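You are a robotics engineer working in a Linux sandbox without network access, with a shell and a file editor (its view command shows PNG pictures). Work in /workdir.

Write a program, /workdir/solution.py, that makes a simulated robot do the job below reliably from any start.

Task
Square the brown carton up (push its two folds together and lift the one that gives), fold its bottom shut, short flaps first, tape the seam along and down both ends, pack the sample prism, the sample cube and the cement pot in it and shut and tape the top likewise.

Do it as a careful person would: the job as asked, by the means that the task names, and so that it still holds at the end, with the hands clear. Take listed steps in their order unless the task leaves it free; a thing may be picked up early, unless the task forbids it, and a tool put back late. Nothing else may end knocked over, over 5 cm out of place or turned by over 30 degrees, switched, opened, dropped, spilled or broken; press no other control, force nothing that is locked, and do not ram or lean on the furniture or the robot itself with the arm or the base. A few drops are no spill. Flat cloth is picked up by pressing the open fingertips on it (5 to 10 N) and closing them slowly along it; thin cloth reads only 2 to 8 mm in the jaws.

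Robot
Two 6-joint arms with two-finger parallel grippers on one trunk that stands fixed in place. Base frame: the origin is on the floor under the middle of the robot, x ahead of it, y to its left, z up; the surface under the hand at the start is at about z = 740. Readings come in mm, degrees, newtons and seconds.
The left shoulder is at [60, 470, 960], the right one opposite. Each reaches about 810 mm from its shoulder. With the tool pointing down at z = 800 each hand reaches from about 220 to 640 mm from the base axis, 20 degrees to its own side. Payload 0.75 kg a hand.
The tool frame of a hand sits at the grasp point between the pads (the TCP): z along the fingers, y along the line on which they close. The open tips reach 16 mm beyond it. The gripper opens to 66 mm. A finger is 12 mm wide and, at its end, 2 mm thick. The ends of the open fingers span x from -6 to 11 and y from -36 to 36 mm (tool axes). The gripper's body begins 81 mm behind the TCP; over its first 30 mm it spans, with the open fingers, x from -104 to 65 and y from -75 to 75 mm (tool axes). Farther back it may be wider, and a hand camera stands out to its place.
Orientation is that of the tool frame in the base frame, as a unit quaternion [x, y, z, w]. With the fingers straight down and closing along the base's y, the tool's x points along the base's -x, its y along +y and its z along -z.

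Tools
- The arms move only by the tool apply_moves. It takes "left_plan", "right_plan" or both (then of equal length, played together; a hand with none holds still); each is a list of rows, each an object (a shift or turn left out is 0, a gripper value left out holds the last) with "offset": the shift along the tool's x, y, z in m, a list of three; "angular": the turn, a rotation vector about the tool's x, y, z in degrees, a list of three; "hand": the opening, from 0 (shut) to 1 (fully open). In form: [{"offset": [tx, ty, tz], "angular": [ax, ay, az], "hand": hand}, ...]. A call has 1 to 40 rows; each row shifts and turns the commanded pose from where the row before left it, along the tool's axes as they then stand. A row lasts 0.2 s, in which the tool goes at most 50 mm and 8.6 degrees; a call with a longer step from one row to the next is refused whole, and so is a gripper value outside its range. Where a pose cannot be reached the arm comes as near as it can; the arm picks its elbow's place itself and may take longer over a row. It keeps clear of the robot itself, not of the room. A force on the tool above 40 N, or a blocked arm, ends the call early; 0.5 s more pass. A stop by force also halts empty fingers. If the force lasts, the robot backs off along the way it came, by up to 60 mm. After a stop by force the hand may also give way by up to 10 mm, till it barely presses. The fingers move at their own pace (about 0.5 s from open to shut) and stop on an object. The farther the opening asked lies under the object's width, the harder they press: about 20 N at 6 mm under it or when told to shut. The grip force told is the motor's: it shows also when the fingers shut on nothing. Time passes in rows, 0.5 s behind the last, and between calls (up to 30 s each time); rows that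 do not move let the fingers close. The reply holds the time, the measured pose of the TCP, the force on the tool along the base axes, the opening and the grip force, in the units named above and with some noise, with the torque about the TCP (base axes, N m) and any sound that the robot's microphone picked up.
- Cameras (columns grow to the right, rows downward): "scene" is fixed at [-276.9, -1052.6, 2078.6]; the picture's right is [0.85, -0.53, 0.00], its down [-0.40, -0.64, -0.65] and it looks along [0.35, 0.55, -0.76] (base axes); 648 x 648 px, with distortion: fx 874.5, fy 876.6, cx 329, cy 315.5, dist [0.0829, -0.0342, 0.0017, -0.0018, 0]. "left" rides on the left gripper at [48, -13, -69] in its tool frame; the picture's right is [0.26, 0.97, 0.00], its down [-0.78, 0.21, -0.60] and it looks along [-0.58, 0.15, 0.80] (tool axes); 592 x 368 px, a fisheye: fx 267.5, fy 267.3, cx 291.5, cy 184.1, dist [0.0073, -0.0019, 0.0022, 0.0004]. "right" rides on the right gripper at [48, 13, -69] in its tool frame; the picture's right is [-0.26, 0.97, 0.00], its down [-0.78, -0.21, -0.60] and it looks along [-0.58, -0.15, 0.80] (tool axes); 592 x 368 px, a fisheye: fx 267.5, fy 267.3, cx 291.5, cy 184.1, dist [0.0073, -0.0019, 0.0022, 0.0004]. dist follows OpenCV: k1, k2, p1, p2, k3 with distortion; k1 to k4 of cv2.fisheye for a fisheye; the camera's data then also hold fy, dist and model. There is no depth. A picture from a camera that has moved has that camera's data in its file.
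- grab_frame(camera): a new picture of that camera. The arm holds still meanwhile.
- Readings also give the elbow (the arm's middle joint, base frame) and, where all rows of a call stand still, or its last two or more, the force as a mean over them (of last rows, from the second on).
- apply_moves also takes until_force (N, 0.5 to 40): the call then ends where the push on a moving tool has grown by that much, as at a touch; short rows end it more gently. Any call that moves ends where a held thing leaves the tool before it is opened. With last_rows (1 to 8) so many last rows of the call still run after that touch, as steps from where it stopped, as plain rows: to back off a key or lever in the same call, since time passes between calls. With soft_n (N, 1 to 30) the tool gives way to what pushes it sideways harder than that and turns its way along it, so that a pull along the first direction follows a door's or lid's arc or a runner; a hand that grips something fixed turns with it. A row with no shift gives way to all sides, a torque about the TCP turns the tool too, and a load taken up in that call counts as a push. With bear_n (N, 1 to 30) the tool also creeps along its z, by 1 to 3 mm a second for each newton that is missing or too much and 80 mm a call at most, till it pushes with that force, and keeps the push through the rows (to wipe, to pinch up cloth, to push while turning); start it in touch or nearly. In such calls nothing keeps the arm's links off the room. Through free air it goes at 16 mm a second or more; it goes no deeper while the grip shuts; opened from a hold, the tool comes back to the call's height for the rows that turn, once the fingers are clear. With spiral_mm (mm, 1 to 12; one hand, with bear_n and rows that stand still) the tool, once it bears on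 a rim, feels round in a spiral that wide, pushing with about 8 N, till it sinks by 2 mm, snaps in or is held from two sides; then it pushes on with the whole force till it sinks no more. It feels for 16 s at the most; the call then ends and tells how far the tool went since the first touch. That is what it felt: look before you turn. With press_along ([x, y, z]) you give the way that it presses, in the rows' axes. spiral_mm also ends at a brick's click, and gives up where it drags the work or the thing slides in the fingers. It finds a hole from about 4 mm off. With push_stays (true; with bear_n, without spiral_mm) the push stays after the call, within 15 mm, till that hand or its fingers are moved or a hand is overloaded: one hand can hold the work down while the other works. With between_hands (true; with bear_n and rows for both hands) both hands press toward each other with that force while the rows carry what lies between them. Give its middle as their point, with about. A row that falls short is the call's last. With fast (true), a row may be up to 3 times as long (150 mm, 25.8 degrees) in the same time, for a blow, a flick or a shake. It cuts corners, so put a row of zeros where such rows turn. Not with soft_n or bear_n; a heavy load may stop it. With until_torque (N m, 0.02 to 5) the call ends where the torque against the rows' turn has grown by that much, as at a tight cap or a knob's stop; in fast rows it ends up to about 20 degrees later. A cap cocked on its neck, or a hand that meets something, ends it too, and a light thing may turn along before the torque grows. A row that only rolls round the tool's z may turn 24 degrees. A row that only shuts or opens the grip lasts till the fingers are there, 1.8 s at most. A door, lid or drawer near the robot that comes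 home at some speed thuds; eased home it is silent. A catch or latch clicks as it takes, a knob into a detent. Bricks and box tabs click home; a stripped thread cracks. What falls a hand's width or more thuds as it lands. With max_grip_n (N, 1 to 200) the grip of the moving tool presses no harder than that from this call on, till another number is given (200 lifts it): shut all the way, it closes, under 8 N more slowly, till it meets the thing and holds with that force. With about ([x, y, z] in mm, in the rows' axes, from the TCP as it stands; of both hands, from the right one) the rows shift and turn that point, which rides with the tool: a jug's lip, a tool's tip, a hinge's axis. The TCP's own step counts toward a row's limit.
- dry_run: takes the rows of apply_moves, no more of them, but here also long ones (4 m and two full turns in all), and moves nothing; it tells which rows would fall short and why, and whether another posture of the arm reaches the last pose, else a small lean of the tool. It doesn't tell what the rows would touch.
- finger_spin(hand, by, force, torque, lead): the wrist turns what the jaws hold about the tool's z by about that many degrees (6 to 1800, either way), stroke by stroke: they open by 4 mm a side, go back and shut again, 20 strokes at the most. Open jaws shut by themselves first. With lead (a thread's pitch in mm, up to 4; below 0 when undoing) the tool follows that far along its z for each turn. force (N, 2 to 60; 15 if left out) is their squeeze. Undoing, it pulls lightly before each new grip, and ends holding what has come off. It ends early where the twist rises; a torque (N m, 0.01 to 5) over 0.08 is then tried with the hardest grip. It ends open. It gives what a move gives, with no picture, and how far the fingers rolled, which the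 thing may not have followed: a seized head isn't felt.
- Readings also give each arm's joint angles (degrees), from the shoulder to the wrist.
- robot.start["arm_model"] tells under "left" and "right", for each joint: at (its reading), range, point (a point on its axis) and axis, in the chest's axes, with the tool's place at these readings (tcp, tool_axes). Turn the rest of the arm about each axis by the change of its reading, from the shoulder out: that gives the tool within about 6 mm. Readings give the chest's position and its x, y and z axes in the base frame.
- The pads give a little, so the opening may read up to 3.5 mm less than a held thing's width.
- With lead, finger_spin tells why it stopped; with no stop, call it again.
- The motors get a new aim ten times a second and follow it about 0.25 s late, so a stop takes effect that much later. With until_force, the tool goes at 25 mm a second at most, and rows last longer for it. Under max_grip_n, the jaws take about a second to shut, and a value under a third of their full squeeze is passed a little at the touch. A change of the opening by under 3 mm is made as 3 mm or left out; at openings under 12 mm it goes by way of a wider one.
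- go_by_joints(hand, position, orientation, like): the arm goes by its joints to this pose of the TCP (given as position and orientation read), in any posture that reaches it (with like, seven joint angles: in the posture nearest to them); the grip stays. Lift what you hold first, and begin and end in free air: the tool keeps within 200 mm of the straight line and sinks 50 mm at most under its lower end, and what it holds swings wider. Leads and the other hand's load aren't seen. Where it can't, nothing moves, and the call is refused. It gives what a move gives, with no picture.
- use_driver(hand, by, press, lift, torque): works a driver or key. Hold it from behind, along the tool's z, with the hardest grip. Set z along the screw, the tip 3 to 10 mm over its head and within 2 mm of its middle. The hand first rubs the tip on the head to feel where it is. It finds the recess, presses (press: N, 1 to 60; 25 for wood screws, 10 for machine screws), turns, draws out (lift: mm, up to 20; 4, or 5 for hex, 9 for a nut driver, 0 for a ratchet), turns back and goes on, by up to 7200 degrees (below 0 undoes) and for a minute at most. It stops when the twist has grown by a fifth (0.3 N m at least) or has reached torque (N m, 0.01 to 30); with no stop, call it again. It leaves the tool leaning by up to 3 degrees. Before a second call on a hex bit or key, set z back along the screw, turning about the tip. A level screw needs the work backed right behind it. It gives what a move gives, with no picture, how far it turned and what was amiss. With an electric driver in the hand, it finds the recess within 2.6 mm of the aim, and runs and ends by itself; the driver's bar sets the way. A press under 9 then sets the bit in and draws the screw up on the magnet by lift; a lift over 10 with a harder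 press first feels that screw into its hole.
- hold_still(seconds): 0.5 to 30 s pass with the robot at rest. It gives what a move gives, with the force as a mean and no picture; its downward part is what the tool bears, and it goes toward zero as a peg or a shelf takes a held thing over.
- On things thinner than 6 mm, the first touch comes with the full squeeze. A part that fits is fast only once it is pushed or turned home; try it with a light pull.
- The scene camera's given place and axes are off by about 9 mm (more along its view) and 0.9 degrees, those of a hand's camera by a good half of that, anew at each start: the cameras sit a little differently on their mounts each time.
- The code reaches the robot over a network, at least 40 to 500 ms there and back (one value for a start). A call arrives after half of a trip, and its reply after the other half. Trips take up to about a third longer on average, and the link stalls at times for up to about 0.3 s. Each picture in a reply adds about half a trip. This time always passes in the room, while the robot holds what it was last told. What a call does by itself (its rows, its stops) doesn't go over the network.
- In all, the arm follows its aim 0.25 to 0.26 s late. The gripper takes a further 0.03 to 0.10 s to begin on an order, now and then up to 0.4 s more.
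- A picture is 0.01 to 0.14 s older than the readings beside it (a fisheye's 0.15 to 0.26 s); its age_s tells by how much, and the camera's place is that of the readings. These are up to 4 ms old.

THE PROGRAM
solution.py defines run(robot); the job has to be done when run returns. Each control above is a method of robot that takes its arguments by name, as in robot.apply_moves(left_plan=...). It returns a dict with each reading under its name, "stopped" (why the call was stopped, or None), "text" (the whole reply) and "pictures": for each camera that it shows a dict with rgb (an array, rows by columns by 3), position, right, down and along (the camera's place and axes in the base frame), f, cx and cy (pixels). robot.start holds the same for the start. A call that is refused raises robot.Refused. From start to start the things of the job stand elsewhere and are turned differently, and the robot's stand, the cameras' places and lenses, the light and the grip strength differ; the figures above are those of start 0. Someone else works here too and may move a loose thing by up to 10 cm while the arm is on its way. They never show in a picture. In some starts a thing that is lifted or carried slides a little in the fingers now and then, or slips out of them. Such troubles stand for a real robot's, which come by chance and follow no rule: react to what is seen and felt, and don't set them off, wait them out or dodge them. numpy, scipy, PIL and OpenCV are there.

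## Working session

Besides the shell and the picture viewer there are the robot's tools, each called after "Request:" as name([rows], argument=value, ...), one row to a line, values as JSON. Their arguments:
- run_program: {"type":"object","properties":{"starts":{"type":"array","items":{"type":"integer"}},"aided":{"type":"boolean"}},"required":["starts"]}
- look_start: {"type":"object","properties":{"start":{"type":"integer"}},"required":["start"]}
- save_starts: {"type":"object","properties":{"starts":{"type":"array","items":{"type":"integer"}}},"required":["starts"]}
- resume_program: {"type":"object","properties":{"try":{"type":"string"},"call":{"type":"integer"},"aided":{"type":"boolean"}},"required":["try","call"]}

Start 0 reads:
clock: 0.0
left_position: [269.6, 105.8, 1060.7]
left_orientation: [0.002, 1.0, 0.007, -0.003]
left_force: [0.1, -0.2, 0.1]
left_moment: [0.01, -0.02, -0.02]
left_width: 65.9
left_gripper_force: 0.1
left_joint angles: [60.1, 12.6, 0.0, 73.4, -0.1, 94.8, 59.9]
left_elbow: [122.1, 363.1, 1239.9]
right_position: [357.1, -216.1, 1019.2]
right_orientation: [-0.002, 1.0, -0.004, -0.005]
right_force: [0.6, 0.2, 0.4]
right_moment: [-0.02, 0.03, -0.01]
right_width: 65.9
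right_gripper_force: 0.1
right_joint angles: [40.5, 6.9, 0.0, 89.1, 0.1, 84.8, 40.3]
right_elbow: [132.1, -408.0, 1250.8]
chest position: [0.1, -0.1, 960.1]
chest axes: [[1.0, -0.0002, 0.0], [0.0002, 1.0, 0.0], [0.0, 0.0, 1.0]]
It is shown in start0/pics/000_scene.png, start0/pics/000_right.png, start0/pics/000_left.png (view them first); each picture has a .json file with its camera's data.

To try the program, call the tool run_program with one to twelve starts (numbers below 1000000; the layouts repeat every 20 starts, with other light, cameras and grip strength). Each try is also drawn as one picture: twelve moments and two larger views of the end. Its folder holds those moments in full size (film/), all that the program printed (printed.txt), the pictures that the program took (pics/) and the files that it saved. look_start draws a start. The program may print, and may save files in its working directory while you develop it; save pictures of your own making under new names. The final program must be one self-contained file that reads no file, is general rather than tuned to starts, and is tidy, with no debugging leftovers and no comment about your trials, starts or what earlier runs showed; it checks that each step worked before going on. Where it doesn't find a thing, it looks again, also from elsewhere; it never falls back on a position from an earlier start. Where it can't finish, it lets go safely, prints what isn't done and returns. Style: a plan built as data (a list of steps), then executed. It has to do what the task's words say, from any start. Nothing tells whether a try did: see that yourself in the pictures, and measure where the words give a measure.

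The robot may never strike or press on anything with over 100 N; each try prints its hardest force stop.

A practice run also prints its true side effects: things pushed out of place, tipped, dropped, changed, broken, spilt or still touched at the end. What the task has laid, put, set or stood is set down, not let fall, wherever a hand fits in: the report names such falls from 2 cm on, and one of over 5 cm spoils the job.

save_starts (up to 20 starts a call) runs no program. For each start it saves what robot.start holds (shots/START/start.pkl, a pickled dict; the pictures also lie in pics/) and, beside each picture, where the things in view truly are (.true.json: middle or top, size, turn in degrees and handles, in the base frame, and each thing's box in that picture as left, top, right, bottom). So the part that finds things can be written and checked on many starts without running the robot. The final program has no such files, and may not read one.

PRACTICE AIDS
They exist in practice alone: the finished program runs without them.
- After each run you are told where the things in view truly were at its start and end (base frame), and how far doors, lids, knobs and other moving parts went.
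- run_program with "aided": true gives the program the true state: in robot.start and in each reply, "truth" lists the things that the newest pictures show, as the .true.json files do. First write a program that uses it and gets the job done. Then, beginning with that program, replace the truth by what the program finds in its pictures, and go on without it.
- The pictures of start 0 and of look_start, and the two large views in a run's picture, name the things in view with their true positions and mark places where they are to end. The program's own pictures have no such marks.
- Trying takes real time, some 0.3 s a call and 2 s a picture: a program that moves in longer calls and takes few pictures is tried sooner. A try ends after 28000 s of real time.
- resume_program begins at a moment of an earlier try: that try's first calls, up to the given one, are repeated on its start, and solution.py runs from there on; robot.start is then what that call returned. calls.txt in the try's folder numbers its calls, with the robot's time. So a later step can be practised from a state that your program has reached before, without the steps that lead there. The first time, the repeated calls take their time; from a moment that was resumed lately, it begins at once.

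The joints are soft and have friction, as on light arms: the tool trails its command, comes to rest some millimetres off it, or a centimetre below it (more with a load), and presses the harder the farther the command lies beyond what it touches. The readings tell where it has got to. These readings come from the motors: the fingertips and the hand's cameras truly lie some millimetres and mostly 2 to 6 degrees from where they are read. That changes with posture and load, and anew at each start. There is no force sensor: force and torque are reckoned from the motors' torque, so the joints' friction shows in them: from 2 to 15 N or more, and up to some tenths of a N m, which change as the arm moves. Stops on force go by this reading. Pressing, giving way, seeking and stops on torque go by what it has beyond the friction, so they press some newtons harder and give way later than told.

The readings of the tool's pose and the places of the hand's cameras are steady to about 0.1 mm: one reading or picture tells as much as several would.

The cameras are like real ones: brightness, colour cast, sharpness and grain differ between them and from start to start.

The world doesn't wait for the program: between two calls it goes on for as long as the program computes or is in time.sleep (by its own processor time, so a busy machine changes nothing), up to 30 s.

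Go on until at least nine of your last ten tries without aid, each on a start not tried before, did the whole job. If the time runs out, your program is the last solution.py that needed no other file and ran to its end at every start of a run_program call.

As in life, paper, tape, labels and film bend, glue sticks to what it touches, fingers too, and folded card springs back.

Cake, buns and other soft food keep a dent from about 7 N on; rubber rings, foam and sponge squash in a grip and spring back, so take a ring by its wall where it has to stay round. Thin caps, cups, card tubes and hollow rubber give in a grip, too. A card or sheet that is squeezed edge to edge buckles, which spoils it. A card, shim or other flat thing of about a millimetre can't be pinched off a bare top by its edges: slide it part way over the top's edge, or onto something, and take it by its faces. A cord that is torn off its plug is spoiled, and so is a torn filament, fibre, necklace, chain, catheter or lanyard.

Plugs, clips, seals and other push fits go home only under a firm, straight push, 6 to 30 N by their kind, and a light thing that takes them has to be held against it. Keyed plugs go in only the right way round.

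```bash
cd /workdir; ls -laR . | head -50; cat start0/pics/*.json; nproc; free -g; python3 -c "import cv2, scipy, numpy; print(cv2.__version__, scipy.__version__, numpy.__version__)"
```

```text
.:
total 16
drwxr-xr-x  4 agent agent 4096 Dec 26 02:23 .
drwxr-xr-x 22 root  root  4096 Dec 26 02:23 ..
drwxr-xr-x  2 agent agent 4096 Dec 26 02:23 pics
drwxr-xr-x  3 agent agent 4096 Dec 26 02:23 start0

./pics:
total 8
drwxr-xr-x 2 agent agent 4096 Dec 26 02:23 .
drwxr-xr-x 4 agent agent 4096 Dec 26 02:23 ..

./start0:
total 12
drwxr-xr-x 3 agent agent 4096 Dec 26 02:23 .
drwxr-xr-x 4 agent agent 4096 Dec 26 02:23 ..
drwxr-xr-x 2 agent agent 4096 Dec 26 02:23 pics

./start0/pics:
total 1148
drwxr-xr-x 2 agent agent   4096 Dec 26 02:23 .
drwxr-xr-x 3 agent agent   4096 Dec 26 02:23 ..
-rw-r--r-- 1 agent agent    271 Jan  1  1970 000_left.json
-rw-r--r-- 1 agent agent 320575 Jan  1  1970 000_left.png
-rw-r--r-- 1 agent agent    275 Jan  1  1970 000_right.json
-rw-r--r-- 1 agent agent 322896 Jan  1  1970 000_right.png
-rw-r--r-- 1 agent agent    278 Jan  1  1970 000_scene.json
-rw-r--r-- 1 agent agent 505148 Jan  1  1970 000_scene.png
{"position": [222.0, 92.9, 1130.6], "right": [-0.2524, 0.9675, 0.0146], "down": [0.7784, 0.1941, 0.5969], "along": [0.5747, 0.1621, -0.8022], "f": 267.5, "cx": 291.5, "cy": 184.1, "fy": 267.3, "dist": [0.0073, -0.0019, 0.0022, 0.0004], "model": "fisheye", "age_s": 0.158}{"position": [310.5, -203.9, 1089.5], "right": [0.2535, 0.9673, -0.0101], "down": [0.7815, -0.1987, 0.5915], "along": [0.5701, -0.1579, -0.8063], "f": 267.5, "cx": 291.5, "cy": 184.1, "fy": 267.3, "dist": [0.0073, -0.0019, 0.0022, 0.0004], "model": "fisheye", "age_s": 0.175}{"position": [-276.9, -1052.6, 2078.6], "right": [0.8481, -0.5299, 0.0], "down": [-0.4007, -0.6413, -0.6544],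 "along": [0.3467, 0.5549, -0.7562], "f": 874.5, "cx": 329.0, "cy": 315.5, "fy": 876.6, "dist": [0.0829, -0.0342, 0.0017, -0.0018, 0], "model": "radial", "age_s": 0.053}2
               total        used        free      shared  buff/cache   available
Mem:               3           0           3           0           0           3
Swap:              0           0           0
4.12.0 1.16.1 2.3.5
```

View /workdir/start0/pics/000_scene.png

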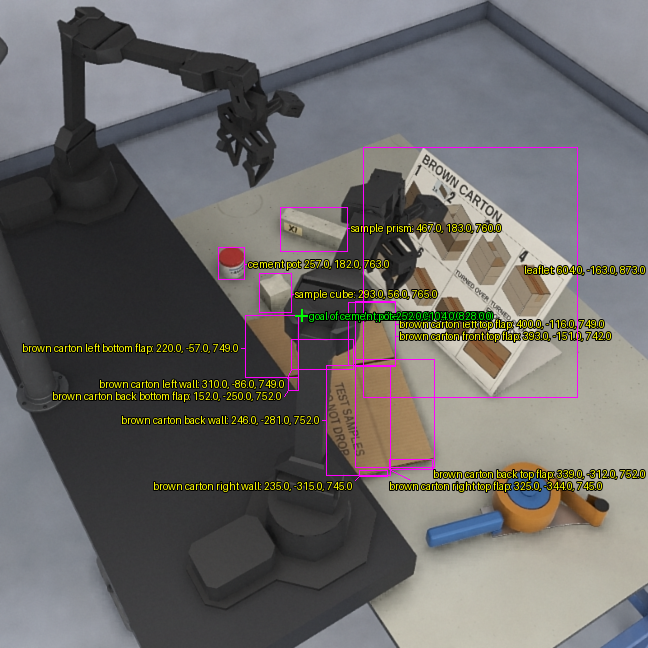

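View /workdir/start0/pics/000_right.png

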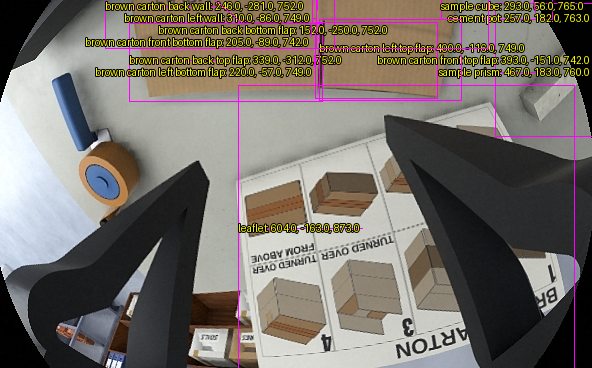

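View /workdir/start0/pics/000_left.png

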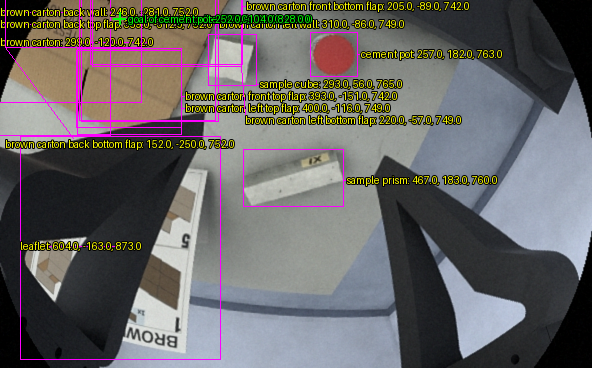

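Request:
save_starts(starts=[0,1,2,3,4,5,6,7,8,9,10,11,12,13,14,15,16,17,18,19])

```text
shots/0: start.pkl, pics/000_scene.true.json, pics/000_right.true.json, pics/000_left.true.json
shots/1: start.pkl, pics/000_scene.true.json, pics/000_right.true.json, pics/000_left.true.json
shots/2: start.pkl, pics/000_scene.true.json, pics/000_right.true.json, pics/000_left.true.json
shots/3: start.pkl, pics/000_scene.true.json, pics/000_right.true.json, pics/000_left.true.json
shots/4: start.pkl, pics/000_scene.true.json, pics/000_right.true.json, pics/000_left.true.json
shots/5: start.pkl, pics/000_scene.true.json, pics/000_right.true.json, pics/000_left.true.json
shots/6: start.pkl, pics/000_scene.true.json, pics/000_right.true.json, pics/000_left.true.json
shots/7: start.pkl, pics/000_scene.true.json, pics/000_right.true.json, pics/000_left.true.json
shots/8: start.pkl, pics/000_scene.true.json, pics/000_right.true.json, pics/000_left.true.json
shots/9: start.pkl, pics/000_scene.true.json, pics/000_right.true.json, pics/000_left.true.json
shots/10: start.pkl, pics/000_scene.true.json, pics/000_right.true.json, pics/000_left.true.json
shots/11: start.pkl, pics/000_scene.true.json, pics/000_right.true.json, pics/000_left.true.json
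shots/12: start.pkl, pics/000_scene.true.json, pics/000_right.true.json, pics/000_left.true.json
shots/13: start.pkl, pics/000_scene.true.json, pics/000_right.true.json, pics/000_left.true.json
shots/14: start.pkl, pics/000_scene.true.json, pics/000_right.true.json, pics/000_left.true.json
shots/15: start.pkl, pics/000_scene.true.json, pics/000_right.true.json, pics/000_left.true.json
shots/16: start.pkl, pics/000_scene.true.json, pics/000_right.true.json, pics/000_left.true.json
shots/17: start.pkl, pics/000_scene.true.json, pics/000_right.true.json, pics/000_left.true.json
shots/18: start.pkl, pics/000_scene.true.json, pics/000_right.true.json, pics/000_left.true.json
shots/19: start.pkl, pics/000_scene.true.json, pics/000_right.true.json, pics/000_left.true.json
```

```bash
cd /workdir; ls shots/0 shots/0/pics; cat shots/0/pics/000_scene.true.json; echo; python3 -c "
import pickle
d=pickle.load(open('shots/0/start.pkl','rb'))
for k,v in d.items():
    if k=='pictures':
        for c,p in v.items(): print(c,{a:(b if a!='rgb' else b.shape) for a,b in p.items()})
    else: print(k,':',v)
"
```

```text
shots/0:
pics
start.pkl

shots/0/pics:
000_left.json
000_left.png
000_left.true.json
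000_right.json
000_right.png
000_right.true.json
000_scene.json
000_scene.png
000_scene.true.json
{"time_s": 0.0, "things": [{"name": "brown carton", "centre": [299.0, -120.0, 742.0], "size": [240.0, 111.0, 4.0], "yaw": -108.0, "tilt": 0, "foot_top_z": [740.0, 743.0]}, {"name": "sample prism", "centre": [467.0, 183.0, 760.0], "size": [160.0, 40.0, 40.0], "yaw": -58.0, "tilt": 0, "foot_top_z": [740.0, 780.0], "box": [280, 207, 347, 251]}, {"name": "brown carton inside", "top": [252.0, -104.0, 828.0], "size": [228.0, 158.0], "yaw": -108.0}, {"name": "sample cube", "centre": [293.0, 56.0, 765.0], "size": [50.0, 50.0, 50.0], "yaw": 89.0, "tilt": 0, "foot_top_z": [740.0, 790.0], "box": [259, 273, 291, 312]}, {"name": "cement pot", "centre": [257.0, 182.0, 763.0], "size": [54.0, 54.0, 46.0], "yaw": 11.0, "tilt": 0, "foot_top_z": [740.0, 786.0], "box": [218, 247, 244, 279]}, {"name": "brown carton back top flap", "centre": [339.0, -312.0, 752.0], "handles": [[372.0, -323.0, 752.0]], "moves": "turns", "axis": [0.32, 0.95, 0.0], "pivot": [298.0, -299.0, 752.0], "now": 0.0, "shut_open": [90.0, 0.0], "box": [355, 359, 434, 467]}, {"name": "brown carton front top flap", "centre": [393.0, -151.0, 742.0], "handles": [[426.0, -162.0, 742.0]], "moves": "turns", "axis": [-0.32, -0.95, 0.0], "pivot": [352.0, -137.0, 742.0], "now": 0.0, "shut_open": [90.0, 0.0], "box": [355, 301, 395, 366]}, {"name": "brown carton left top flap", "centre": [400.0, -116.0, 749.0], "handles": [[433.0, -127.0, 749.0]], "moves": "turns", "axis": [0.31, 0.95, -0.03], "pivot": [359.0, -103.0, 749.0], "now": 0.0, "shut_open": [90.0, 0.0], "box": [348, 302, 395, 365]}, {"name": "brown carton back wall", "centre": [246.0, -281.0, 752.0], "moves": "turns", "axis": [-0.95, 0.32, 0.0], "pivot": [208.0, -395.0, 750.0],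 "now": 178.0, "shut_open": [90.0, 0.0], "box": [326, 365, 390, 475]}, {"name": "brown carton right top flap", "centre": [325.0, -344.0, 745.0], "handles": [[358.0, -355.0, 745.0]], "moves": "turns", "axis": [-0.31, -0.95, 0.03], "pivot": [284.0, -331.0, 745.0], "now": -0.0, "shut_open": [90.0, 0.0], "box": [389, 459, 432, 469]}, {"name": "brown carton left wall", "centre": [310.0, -86.0, 749.0], "moves": "turns", "axis": [-0.95, 0.32, 0.0], "pivot": [283.0, -167.0, 750.0], "now": 2.0, "shut_open": [90.0, 0.0], "box": [291, 339, 353, 369]}, {"name": "leaflet", "centre": [604.0, -163.0, 873.0], "size": [420.0, 193.0, 265.0], "yaw": -86.0, "tilt": 0, "foot_top_z": [740.0, 1005.0], "box": [363, 147, 577, 397]}, {"name": "brown carton right wall", "centre": [235.0, -315.0, 745.0], "moves": "turns", "axis": [-0.95, 0.32, 0.0], "pivot": [261.0, -234.0, 743.0], "now": 2.0, "shut_open": [90.0, 0.0], "box": [359, 470, 387, 476]}, {"name": "brown carton back bottom flap", "centre": [152.0, -250.0, 752.0], "handles": [[107.0, -276.0, 752.0]], "moves": "turns", "axis": [-0.32, -0.95, 0.0], "pivot": [193.0, -263.0, 752.0], "now": 0.0, "shut_open": [90.0, 0.0], "box": [288, 377, 298, 390]}, {"name": "brown carton front bottom flap", "centre": [205.0, -89.0, 742.0], "handles": [[185.0, -41.0, 742.0]], "moves": "turns", "axis": [0.32, 0.95, 0.0], "pivot": [246.0, -102.0, 742.0], "now": 0.0, "shut_open": [90.0, 0.0]}, {"name": "brown carton left bottom flap", "centre": [220.0, -57.0, 749.0], "handles": [[179.0, -71.0, 750.0]], "moves": "turns", "axis": [-0.31, -0.95, 0.03], "pivot": [261.0, -70.0, 749.0], "now": 0.0, "shut_open": [90.0, 0.0], "box": [245, 315, 298, 377]}]}
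stopped : None
text : clock: 0.0
left_position: [269.6, 105.8, 1060.7]
left_orientation: [0.002, 1.0, 0.007, -0.003]
left_force: [0.1, -0.2, 0.1]
left_moment: [0.01, -0.02, -0.02]
left_width: 65.9
left_gripper_force: 0.1
left_joint angles: [60.1, 12.6, 0.0, 73.4, -0.1, 94.8, 59.9]
left_elbow: [122.1, 363.1, 1239.9]
right_position: [357.1, -216.1, 1019.2]
right_orientation: [-0.002, 1.0, -0.004, -0.005]
right_force: [0.6, 0.2, 0.4]
right_moment: [-0.02, 0.03, -0.01]
right_width: 65.9
right_gripper_force: 0.1
right_joint angles: [40.5, 6.9, 0.0, 89.1, 0.1, 84.8, 40.3]
right_elbow: [132.1, -408.0, 1250.8]
chest position: [0.1, -0.1, 960.1]
chest axes: [[1.0, -0.0002, 0.0], [0.0002, 1.0, 0.0], [0.0, 0.0, 1.0]]
clock : 0.0
left_position : [269.6, 105.8, 1060.7]
left_orientation : [0.002, 1.0, 0.007, -0.003]
left_force : [0.1, -0.2, 0.1]
left_moment : [0.01, -0.02, -0.02]
left_width : 65.9
left_gripper_force : 0.1
left_joint angles : [60.1, 12.6, 0.0, 73.4, -0.1, 94.8, 59.9]
left_elbow : [122.1, 363.1, 1239.9]
right_position : [357.1, -216.1, 1019.2]
right_orientation : [-0.002, 1.0, -0.004, -0.005]
right_force : [0.6, 0.2, 0.4]
right_moment : [-0.02, 0.03, -0.01]
right_width : 65.9
right_gripper_force : 0.1
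right_joint angles : [40.5, 6.9, 0.0, 89.1, 0.1, 84.8, 40.3]
right_elbow : [132.1, -408.0, 1250.8]
chest position : [0.1, -0.1, 960.1]
chest axes : [[1.0, -0.0002, 0.0], [0.0002, 1.0, 0.0], [0.0, 0.0, 1.0]]
scene {'position': array([ -276.9, -1052.6,  2078.6]), 'right': array([ 0.8481, -0.5299,  0.    ]), 'down': array([-0.4007, -0.6413, -0.6544]), 'along': array([ 0.3467,  0.5549, -0.7562]), 'f': 874.5, 'cx': 329.0, 'cy': 315.5, 'fy': 876.6, 'dist': array([ 0.0829, -0.0342,  0.0017, -0.0018,  0.    ]), 'model': 'radial', 'age_s': 0.053, 'rgb': (648, 648, 3)}
right {'position': array([ 310.5, -203.9, 1089.5]), 'right': array([ 0.2535,  0.9673, -0.0101]), 'down': array([ 0.7815, -0.1987,  0.5915]), 'along': array([ 0.5701, -0.1579, -0.8063]), 'f': 267.5, 'cx': 291.5, 'cy': 184.1, 'fy': 267.3, 'dist': array([ 0.0073, -0.0019,  0.0022,  0.0004]), 'model': 'fisheye', 'age_s': 0.175, 'rgb': (368, 592, 3)}
left {'position': array([ 222. ,   92.9, 1130.6]), 'right': array([-0.2524,  0.9675,  0.0146]), 'down': array([0.7784, 0.1941, 0.5969]), 'along': array([ 0.5747,  0.1621, -0.8022]), 'f': 267.5, 'cx': 291.5, 'cy': 184.1, 'fy': 267.3, 'dist': array([ 0.0073, -0.0019,  0.0022,  0.0004]), 'model': 'fisheye', 'age_s': 0.158, 'rgb': (368, 592, 3)}
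arm_model : {'left': {'at': [60.15, 12.65, 0.0, 73.39, -0.09, 94.79, 59.91], 'range': [[-175.0, 175.0], [-104.0, 70.0], [0.0, 0.0], [2.0, 178.0], [-175.0, 175.0], [-105.0, 126.0], [-175.0, 175.0]], 'point': [[60.0, 470.0, -48.0], [60.0, 470.0, 0.0], [60.0, 470.0, 0.0], [121.6, 362.6, 279.7], [220.9, 189.6, 293.5], [270.6, 103.1, 300.4], [270.0, 104.5, 195.7]], 'axis': [[0.0, 0.0, -1.0], [0.8673, 0.4978, 0.0], [0.0, 0.0, 0.0], [0.8673, 0.4978, 0.0], [-0.4966, 0.8652, -0.0691], [0.8673, 0.4979, 0.0016], [0.0058, -0.0133, 0.9999]], 'slides': [False, False, False, False, False, False, False], 'tcp': [269.5, 105.7, 100.7], 'tool_axes': [[-1.0, 0.0031, 0.0051], [0.0032, 0.9999, 0.0133], [-0.005, 0.0133, -0.9999]]}, 'right': {'at': [40.51, 6.95, 0.0, 89.11, 0.05, 84.76, 40.28], 'range': [[-175.0, 175.0], [-104.0, 70.0], [0.0, 0.0], [2.0, 178.0], [-175.0, 175.0], [-105.0, 126.0], [-175.0, 175.0]], 'point': [[60.0, -470.0, -48.1], [60.0, -470.0, 0.0], [60.0, -470.0, 0.0], [132.5, -408.0, 290.6], [283.7, -278.8, 269.5], [359.3, -214.2, 259.0], [358.1, -215.1, 154.2]], 'axis': [[0.0, 0.0, 1.0], [-0.6496, 0.7603, 0.0], [0.0, 0.0, 0.0], [-0.6496, 0.7603, 0.0], [0.756, 0.646, -0.1054], [-0.6495, 0.7603, 0.0009], [-0.0114, -0.0086, -0.9999]], 'slides': [False, False, False, False, False, False, False], 'tcp': [357.1, -216.0, 59.2], 'tool_axes': [[-0.9999, -0.0031, 0.0106], [-0.0032, 1.0, -0.0086], [-0.0106, -0.0086, -0.9999]]}}
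```

```bash
cd /workdir; mkdir -p tmp; python3 -c "
import pickle, numpy as np, cv2
for part in range(5):
    ims=[]
    for s in range(part*4,part*4+4):
        d=pickle.load(open(f'shots/{s}/start.pkl','rb'))
        im=d['pictures']['scene']['rgb'][:,:,::-1].copy()
        cv2.putText(im,str(s),(10,30),0,1,(0,255,255),2)
        ims.append(im)
    cv2.imwrite(f'tmp/m{part}.png',np.vstack([np.hstack(ims[:2]),np.hstack(ims[2:])]))
"
```

```text
(no output)
```

View /workdir/tmp/m0.png

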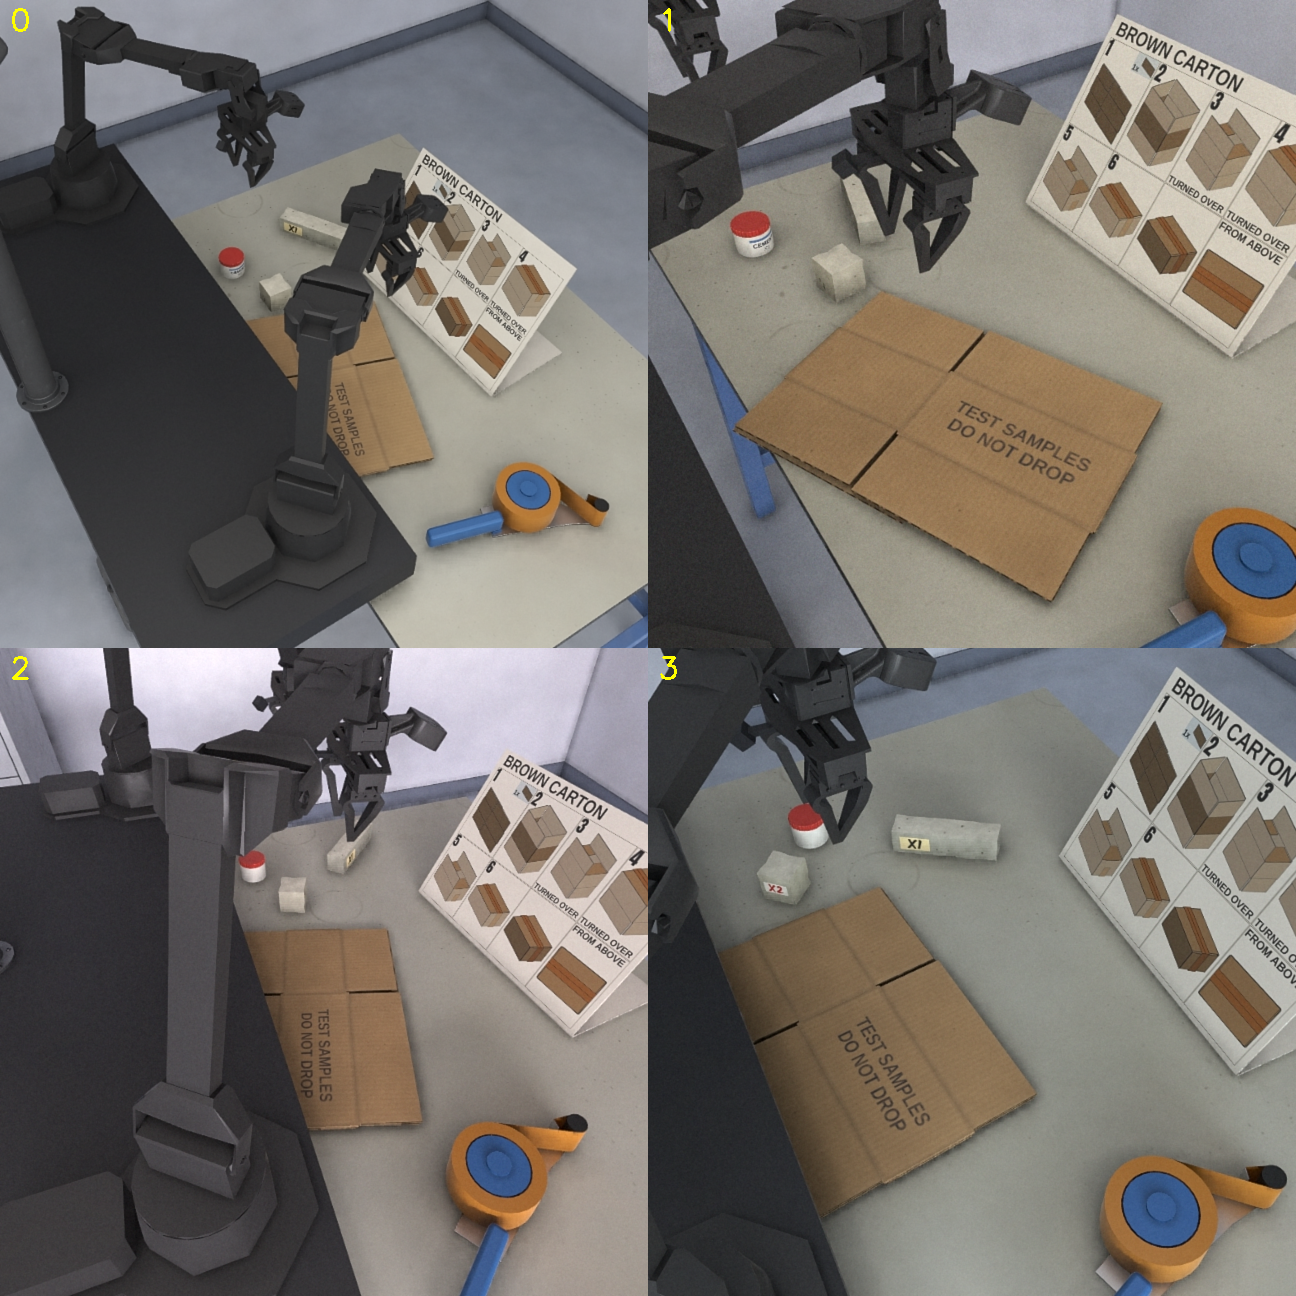

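View /workdir/tmp/m1.png

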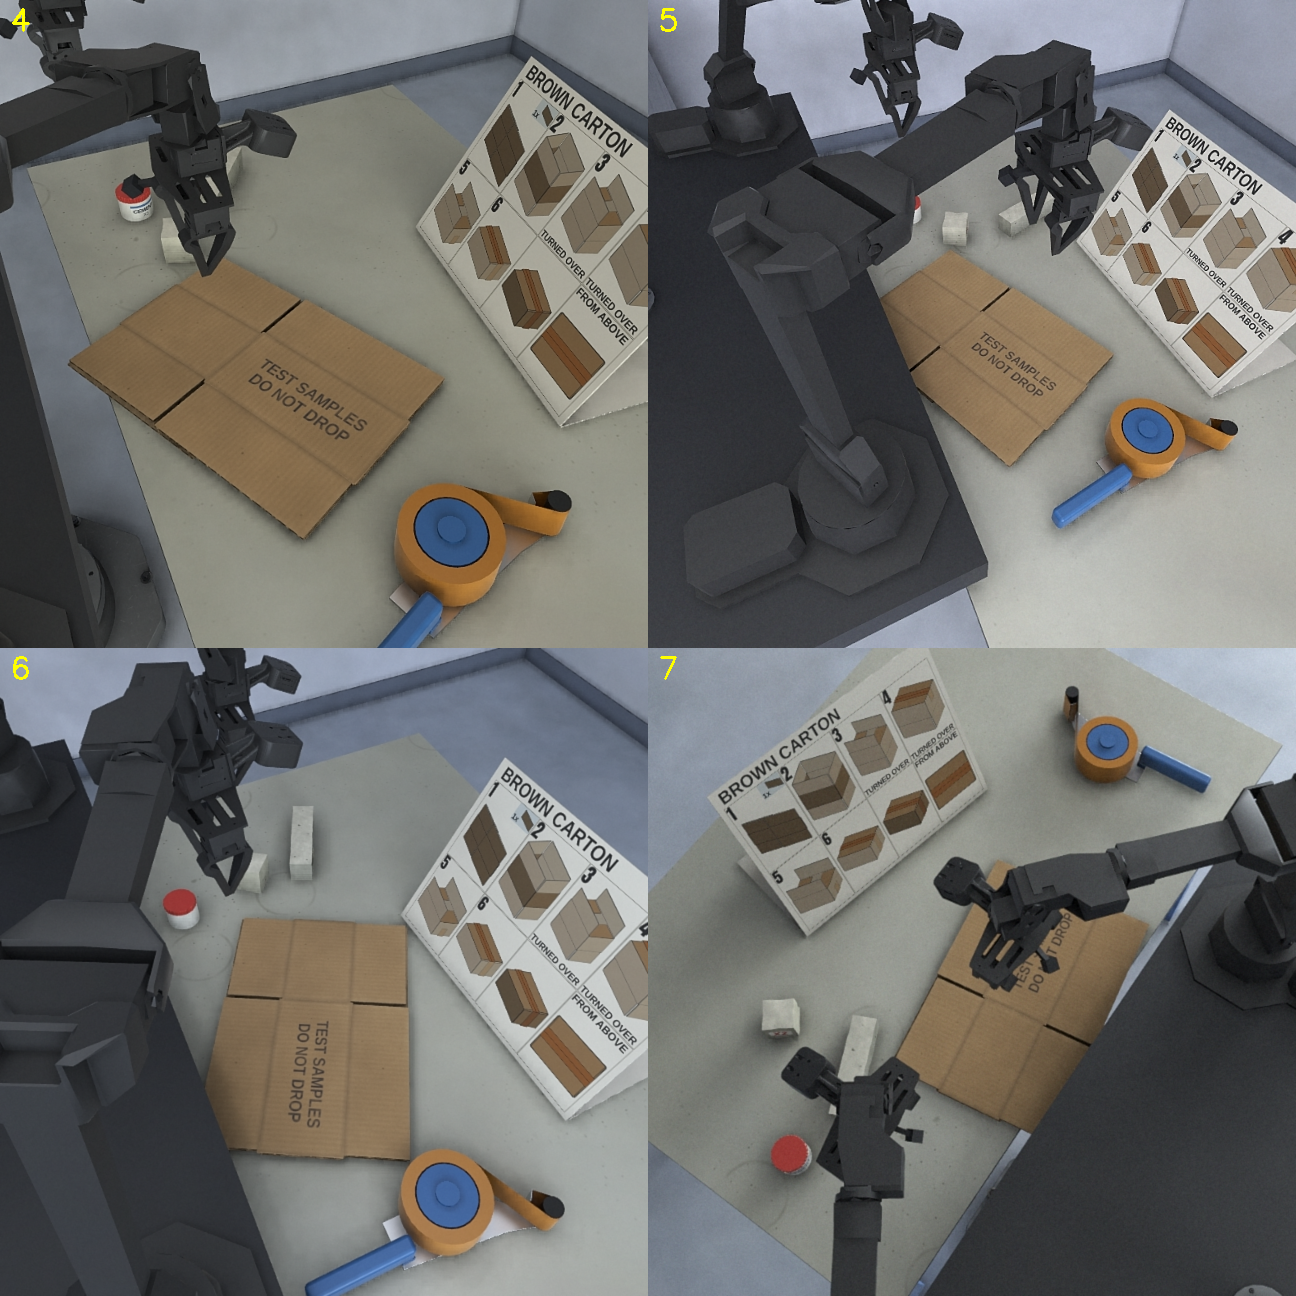

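```bash
cd /workdir; python3 -c "
import json,glob,pickle
for s in range(20):
    T={}
    for c in ['scene','left','right']:
        for t in json.load(open(f'shots/{s}/pics/000_{c}.true.json'))['things']: T[t['name']]=t
    d=pickle.load(open(f'shots/{s}/start.pkl','rb'))
    print(s, d['left_position'],d['right_position'],d['chest position'],d['pictures']['scene']['position'])
    for n,t in T.items():
        if 'flap' in n or 'wall' in n: continue
        print('    ',n,t.get('centre',t.get('top')),t.get('size'),t.get('yaw'))
"
```

```text
0 [269.6, 105.8, 1060.7] [357.1, -216.1, 1019.2] [0.1, -0.1, 960.1] [ -276.9 -1052.6  2078.6]
     brown carton [299.0, -120.0, 742.0] [240.0, 111.0, 4.0] -108.0
     sample prism [467.0, 183.0, 760.0] [160.0, 40.0, 40.0] -58.0
     brown carton inside [252.0, -104.0, 828.0] [228.0, 158.0] -108.0
     sample cube [293.0, 56.0, 765.0] [50.0, 50.0, 50.0] 89.0
     cement pot [257.0, 182.0, 763.0] [54.0, 54.0, 46.0] 11.0
     leaflet [604.0, -163.0, 873.0] [420.0, 193.0, 265.0] -86.0
1 [333.9, 115.2, 1038.5] [406.1, -235.9, 1008.7] [0.1, 0.1, 959.9] [ 141.9 -740.1 1415. ]
     brown carton [403.0, -170.0, 742.0] [240.0, 111.0, 4.0] -65.0
     sample prism [548.0, 182.0, 760.0] [160.0, 40.0, 40.0] 73.0
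     brown carton inside [358.0, -191.0, 828.0] [228.0, 158.0] -65.0
     sample cube [441.0, 40.0, 765.0] [50.0, 50.0, 50.0] 98.0
     cement pot [378.0, 191.0, 763.0] [54.0, 54.0, 46.0] 21.0
2 [324.2, 140.0, 1030.0] [338.9, -96.2, 1031.5] [0.0, 0.0, 960.1] [ 106.6 -730.6 1404.8]
     brown carton [282.0, -102.0, 742.0] [240.0, 111.0, 4.0] -107.0
     sample prism [474.0, 245.0, 760.0] [160.0, 40.0, 40.0] 47.0
     brown carton inside [234.0, -88.0, 828.0] [228.0, 158.0] -107.0
     sample cube [303.0, 107.0, 765.0] [50.0, 50.0, 50.0] -111.0
     cement pot [248.0, 230.0, 763.0] [54.0, 54.0, 46.0] 139.0
     leaflet [683.0, -131.0, 873.0] [420.0, 193.0, 265.0] -82.0
3 [328.0, 132.2, 1054.3] [316.3, -157.1, 1078.0] [-0.1, -0.0, 960.1] [ 189.2 -725.8 1539.7]
     brown carton [285.0, -77.0, 742.0] [240.0, 111.0, 4.0] -86.0
     sample prism [542.0, 85.0, 760.0] [160.0, 40.0, 40.0] -36.0
     brown carton inside [236.0, -81.0, 828.0] [228.0, 158.0] -86.0
     sample cube [298.0, 110.0, 765.0] [50.0, 50.0, 50.0] -45.0
     cement pot [366.0, 203.0, 763.0] [54.0, 54.0, 46.0] 167.0
4 [329.2, 126.2, 1022.5] [386.6, -154.9, 957.3] [-0.1, -0.1, 959.8] [ 249.  -747.7 1438.8]
     brown carton [393.0, -97.0, 742.0] [240.0, 111.0, 4.0] -65.0
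     sample prism [533.0, 240.0, 760.0] [160.0, 40.0, 40.0] 53.0
     brown carton inside [348.0, -118.0, 828.0] [228.0, 158.0] -65.0
     sample cube [423.0, 108.0, 765.0] [50.0, 50.0, 50.0] 70.0
     cement pot [389.0, 239.0, 763.0] [54.0, 54.0, 46.0] 21.0
5 [287.7, 21.3, 1051.3] [380.4, -320.2, 1062.0] [-0.2, 0.0, 960.1] [  90.  -760.  1509.1]
     brown carton [286.0, -157.0, 742.0] [240.0, 111.0, 4.0] -66.0
     sample prism [571.0, 40.0, 760.0] [160.0, 40.0, 40.0] -162.0
     brown carton inside [240.0, -177.0, 828.0] [228.0, 158.0] -66.0
     sample cube [393.0, 43.0, 765.0] [50.0, 50.0, 50.0] 62.0
     cement pot [323.0, 146.0, 763.0] [54.0, 54.0, 46.0] -66.0
     blue tape gun [441.0, -536.0, 769.0] [307.0, 125.0, 58.0] 9.0
6 [378.3, 175.9, 986.8] [268.4, -104.7, 1065.2] [-0.1, -0.1, 959.9] [ 167.1 -616.3 1550. ]
     brown carton [404.0, -76.0, 742.0] [240.0, 111.0, 4.0] -120.0
     sample prism [505.0, 213.0, 760.0] [160.0, 40.0, 40.0] 64.0
     brown carton inside [360.0, -51.0, 828.0] [228.0, 158.0] -120.0
     sample cube [389.0, 176.0, 765.0] [50.0, 50.0, 50.0] -130.0
     cement pot [250.0, 143.0, 763.0] [54.0, 54.0, 46.0] 170.0
7 [333.6, 115.7, 994.5] [309.3, -170.7, 1068.5] [0.1, -0.0, 960.2] [ 117.   190.3 2103.9]
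     brown carton [307.0, -143.0, 742.0] [240.0, 111.0, 4.0] -81.0
     sample prism [466.0, 32.0, 760.0] [160.0, 40.0, 40.0] -65.0
     brown carton inside [258.0, -151.0, 828.0] [228.0, 158.0] -81.0
     sample cube [611.0, 36.0, 765.0] [50.0, 50.0, 50.0] -141.0
     cement pot [461.0, 192.0, 763.0] [54.0, 54.0, 46.0] -106.0
8 [349.8, 33.2, 979.3] [359.1, -350.3, 1050.5] [0.1, 0.0, 960.0] [ 140.4 -819.1 1465.7]
     brown carton [321.0, -219.0, 742.0] [240.0, 111.0, 4.0] -96.0
     sample prism [458.0, 96.0, 760.0] [160.0, 40.0, 40.0] -113.0
     brown carton inside [272.0, -214.0, 828.0] [228.0, 158.0] -96.0
     sample cube [349.0, 70.0, 765.0] [50.0, 50.0, 50.0] 178.0
     cement pot [292.0, 173.0, 763.0] [54.0, 54.0, 46.0] 91.0
9 [323.5, 142.7, 1050.2] [261.6, -122.6, 1081.4] [-0.1, 0.0, 960.1] [ 198.5 -796.2 1443.4]
     brown carton [359.0, -145.0, 742.0] [240.0, 111.0, 4.0] -55.0
     sample prism [501.0, 235.0, 760.0] [160.0, 40.0, 40.0] -130.0
     brown carton inside [318.0, -173.0, 828.0] [228.0, 158.0] -55.0
     sample cube [297.0, 252.0, 765.0] [50.0, 50.0, 50.0] -109.0
     cement pot [487.0, 65.0, 763.0] [54.0, 54.0, 46.0] 34.0
10 [349.1, 41.4, 998.0] [408.0, -385.2, 1029.5] [0.1, 0.2, 959.9] [-209.4  532.3 1727.5]
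     brown carton [376.0, -222.0, 742.0] [240.0, 111.0, 4.0] -83.0
     sample prism [555.0, 40.0, 760.0] [160.0, 40.0, 40.0] -159.0
     brown carton inside [327.0, -227.0, 828.0] [228.0, 158.0] -83.0
     sample cube [316.0, 174.0, 765.0] [50.0, 50.0, 50.0] -27.0
     cement pot [314.0, 5.0, 763.0] [54.0, 54.0, 46.0] 93.0
     blue tape gun [548.0, -618.0, 769.0] [307.0, 125.0, 58.0] 30.0
     leaflet [766.0, -228.0, 873.0] [420.0, 193.0, 265.0] -91.0
11 [334.3, 113.0, 1048.1] [310.9, -167.6, 1073.5] [-0.1, -0.1, 960.0] [ 230.7  908.  1581. ]
     brown carton [428.0, -152.0, 742.0] [240.0, 111.0, 4.0] -99.0
     sample prism [659.0, 99.0, 760.0] [160.0, 40.0, 40.0] 51.0
     brown carton inside [379.0, -144.0, 828.0] [228.0, 158.0] -99.0
     sample cube [403.0, 93.0, 765.0] [50.0, 50.0, 50.0] 10.0
     cement pot [538.0, 189.0, 763.0] [54.0, 54.0, 46.0] 44.0
12 [352.1, -5.8, 976.5] [320.8, -303.9, 1052.3] [-0.1, -0.1, 960.1] [    7.2 -1118.5  1618.3]
     brown carton [264.0, -231.0, 742.0] [240.0, 111.0, 4.0] -101.0
     sample prism [405.0, 203.0, 760.0] [160.0, 40.0, 40.0] 169.0
     brown carton inside [215.0, -222.0, 828.0] [228.0, 158.0] -101.0
     sample cube [340.0, -43.0, 765.0] [50.0, 50.0, 50.0] -169.0
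     cement pot [319.0, 97.0, 763.0] [54.0, 54.0, 46.0] 141.0
     leaflet [636.0, -195.0, 873.0] [420.0, 193.0, 265.0] -69.0
13 [332.2, 119.2, 979.4] [263.5, -117.4, 1083.8] [0.0, -0.0, 960.0] [ 132.4 -667.8 1426.8]
     brown carton [447.0, -94.0, 742.0] [240.0, 111.0, 4.0] -108.0
     sample prism [496.0, 125.0, 760.0] [160.0, 40.0, 40.0] -152.0
     brown carton inside [399.0, -79.0, 828.0] [228.0, 158.0] -108.0
     sample cube [267.0, 158.0, 765.0] [50.0, 50.0, 50.0] -87.0
     cement pot [379.0, 236.0, 763.0] [54.0, 54.0, 46.0] 70.0
14 [346.6, 60.8, 983.0] [404.5, -294.7, 991.5] [0.0, 0.1, 960.0] [ 142.  -891.8 1831. ]
     brown carton [400.0, -165.0, 742.0] [240.0, 111.0, 4.0] -90.0
     sample prism [536.0, 168.0, 760.0] [160.0, 40.0, 40.0] -50.0
     brown carton inside [350.0, -165.0, 828.0] [228.0, 158.0] -90.0
     sample cube [318.0, 72.0, 765.0] [50.0, 50.0, 50.0] -53.0
     cement pot [417.0, 162.0, 763.0] [54.0, 54.0, 46.0] 175.0
15 [322.6, 143.7, 1051.1] [331.6, -119.9, 992.8] [0.0, -0.1, 960.1] [ 350.   608.4 1477.8]
     brown carton [361.0, -83.0, 742.0] [240.0, 111.0, 4.0] -91.0
     sample prism [458.0, 196.0, 760.0] [160.0, 40.0, 40.0] -2.0
     brown carton inside [312.0, -82.0, 828.0] [228.0, 158.0] -91.0
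     sample cube [271.0, 109.0, 765.0] [50.0, 50.0, 50.0] 8.0
     cement pot [365.0, 288.0, 763.0] [54.0, 54.0, 46.0] 68.0
     leaflet [746.0, -94.0, 873.0] [420.0, 193.0, 265.0] -105.0
16 [269.1, 105.7, 1060.3] [260.7, -123.3, 1087.2] [0.2, -0.1, 960.1] [ 206.7 -641.  1550. ]
     brown carton [400.0, -115.0, 742.0] [240.0, 111.0, 4.0] -90.0
     sample prism [582.0, 134.0, 760.0] [160.0, 40.0, 40.0] -57.0
     brown carton inside [350.0, -115.0, 828.0] [228.0, 158.0] -90.0
     sample cube [466.0, 58.0, 765.0] [50.0, 50.0, 50.0] -169.0
     cement pot [341.0, 141.0, 763.0] [54.0, 54.0, 46.0] 51.0
17 [280.7, 67.8, 1085.5] [365.2, -202.8, 1029.7] [-0.0, -0.1, 959.9] [ 277.9 -576.3 1638.2]
     brown carton [347.0, -151.0, 742.0] [240.0, 111.0, 4.0] -71.0
     sample prism [434.0, 267.0, 760.0] [160.0, 40.0, 40.0] -100.0
     brown carton inside [300.0, -167.0, 828.0] [228.0, 158.0] -71.0
     sample cube [364.0, 112.0, 765.0] [50.0, 50.0, 50.0] -90.0
     cement pot [582.0, 156.0, 763.0] [54.0, 54.0, 46.0] -134.0
18 [278.3, 78.3, 1068.7] [404.2, -246.9, 982.5] [0.0, -0.3, 960.1] [ 236.2  639.4 1359. ]
     brown carton [385.0, -118.0, 742.0] [240.0, 111.0, 4.0] -106.0
     sample prism [539.0, 69.0, 760.0] [160.0, 40.0, 40.0] -104.0
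     brown carton inside [338.0, -104.0, 828.0] [228.0, 158.0] -106.0
     sample cube [418.0, 73.0, 765.0] [50.0, 50.0, 50.0] -10.0
     cement pot [347.0, 185.0, 763.0] [54.0, 54.0, 46.0] 173.0
     leaflet [769.0, -270.0, 873.0] [420.0, 193.0, 265.0] -92.0
     blue tape gun [496.0, -628.0, 769.0] [307.0, 125.0, 58.0] 29.0
19 [349.5, 36.1, 956.2] [458.5, -386.3, 999.6] [-0.1, -0.0, 960.1] [ 344.5 -821.2 1462.5]
     sample prism [418.0, -19.0, 760.0] [160.0, 40.0, 40.0] 159.0
     brown carton inside [474.0, -206.0, 828.0] [228.0, 158.0] -92.0
     sample cube [592.0, 47.0, 765.0] [50.0, 50.0, 50.0] 9.0
     cement pot [469.0, 83.0, 763.0] [54.0, 54.0, 46.0] -14.0
     blue tape gun [426.0, -657.0, 769.0] [307.0, 125.0, 58.0] 5.0
```

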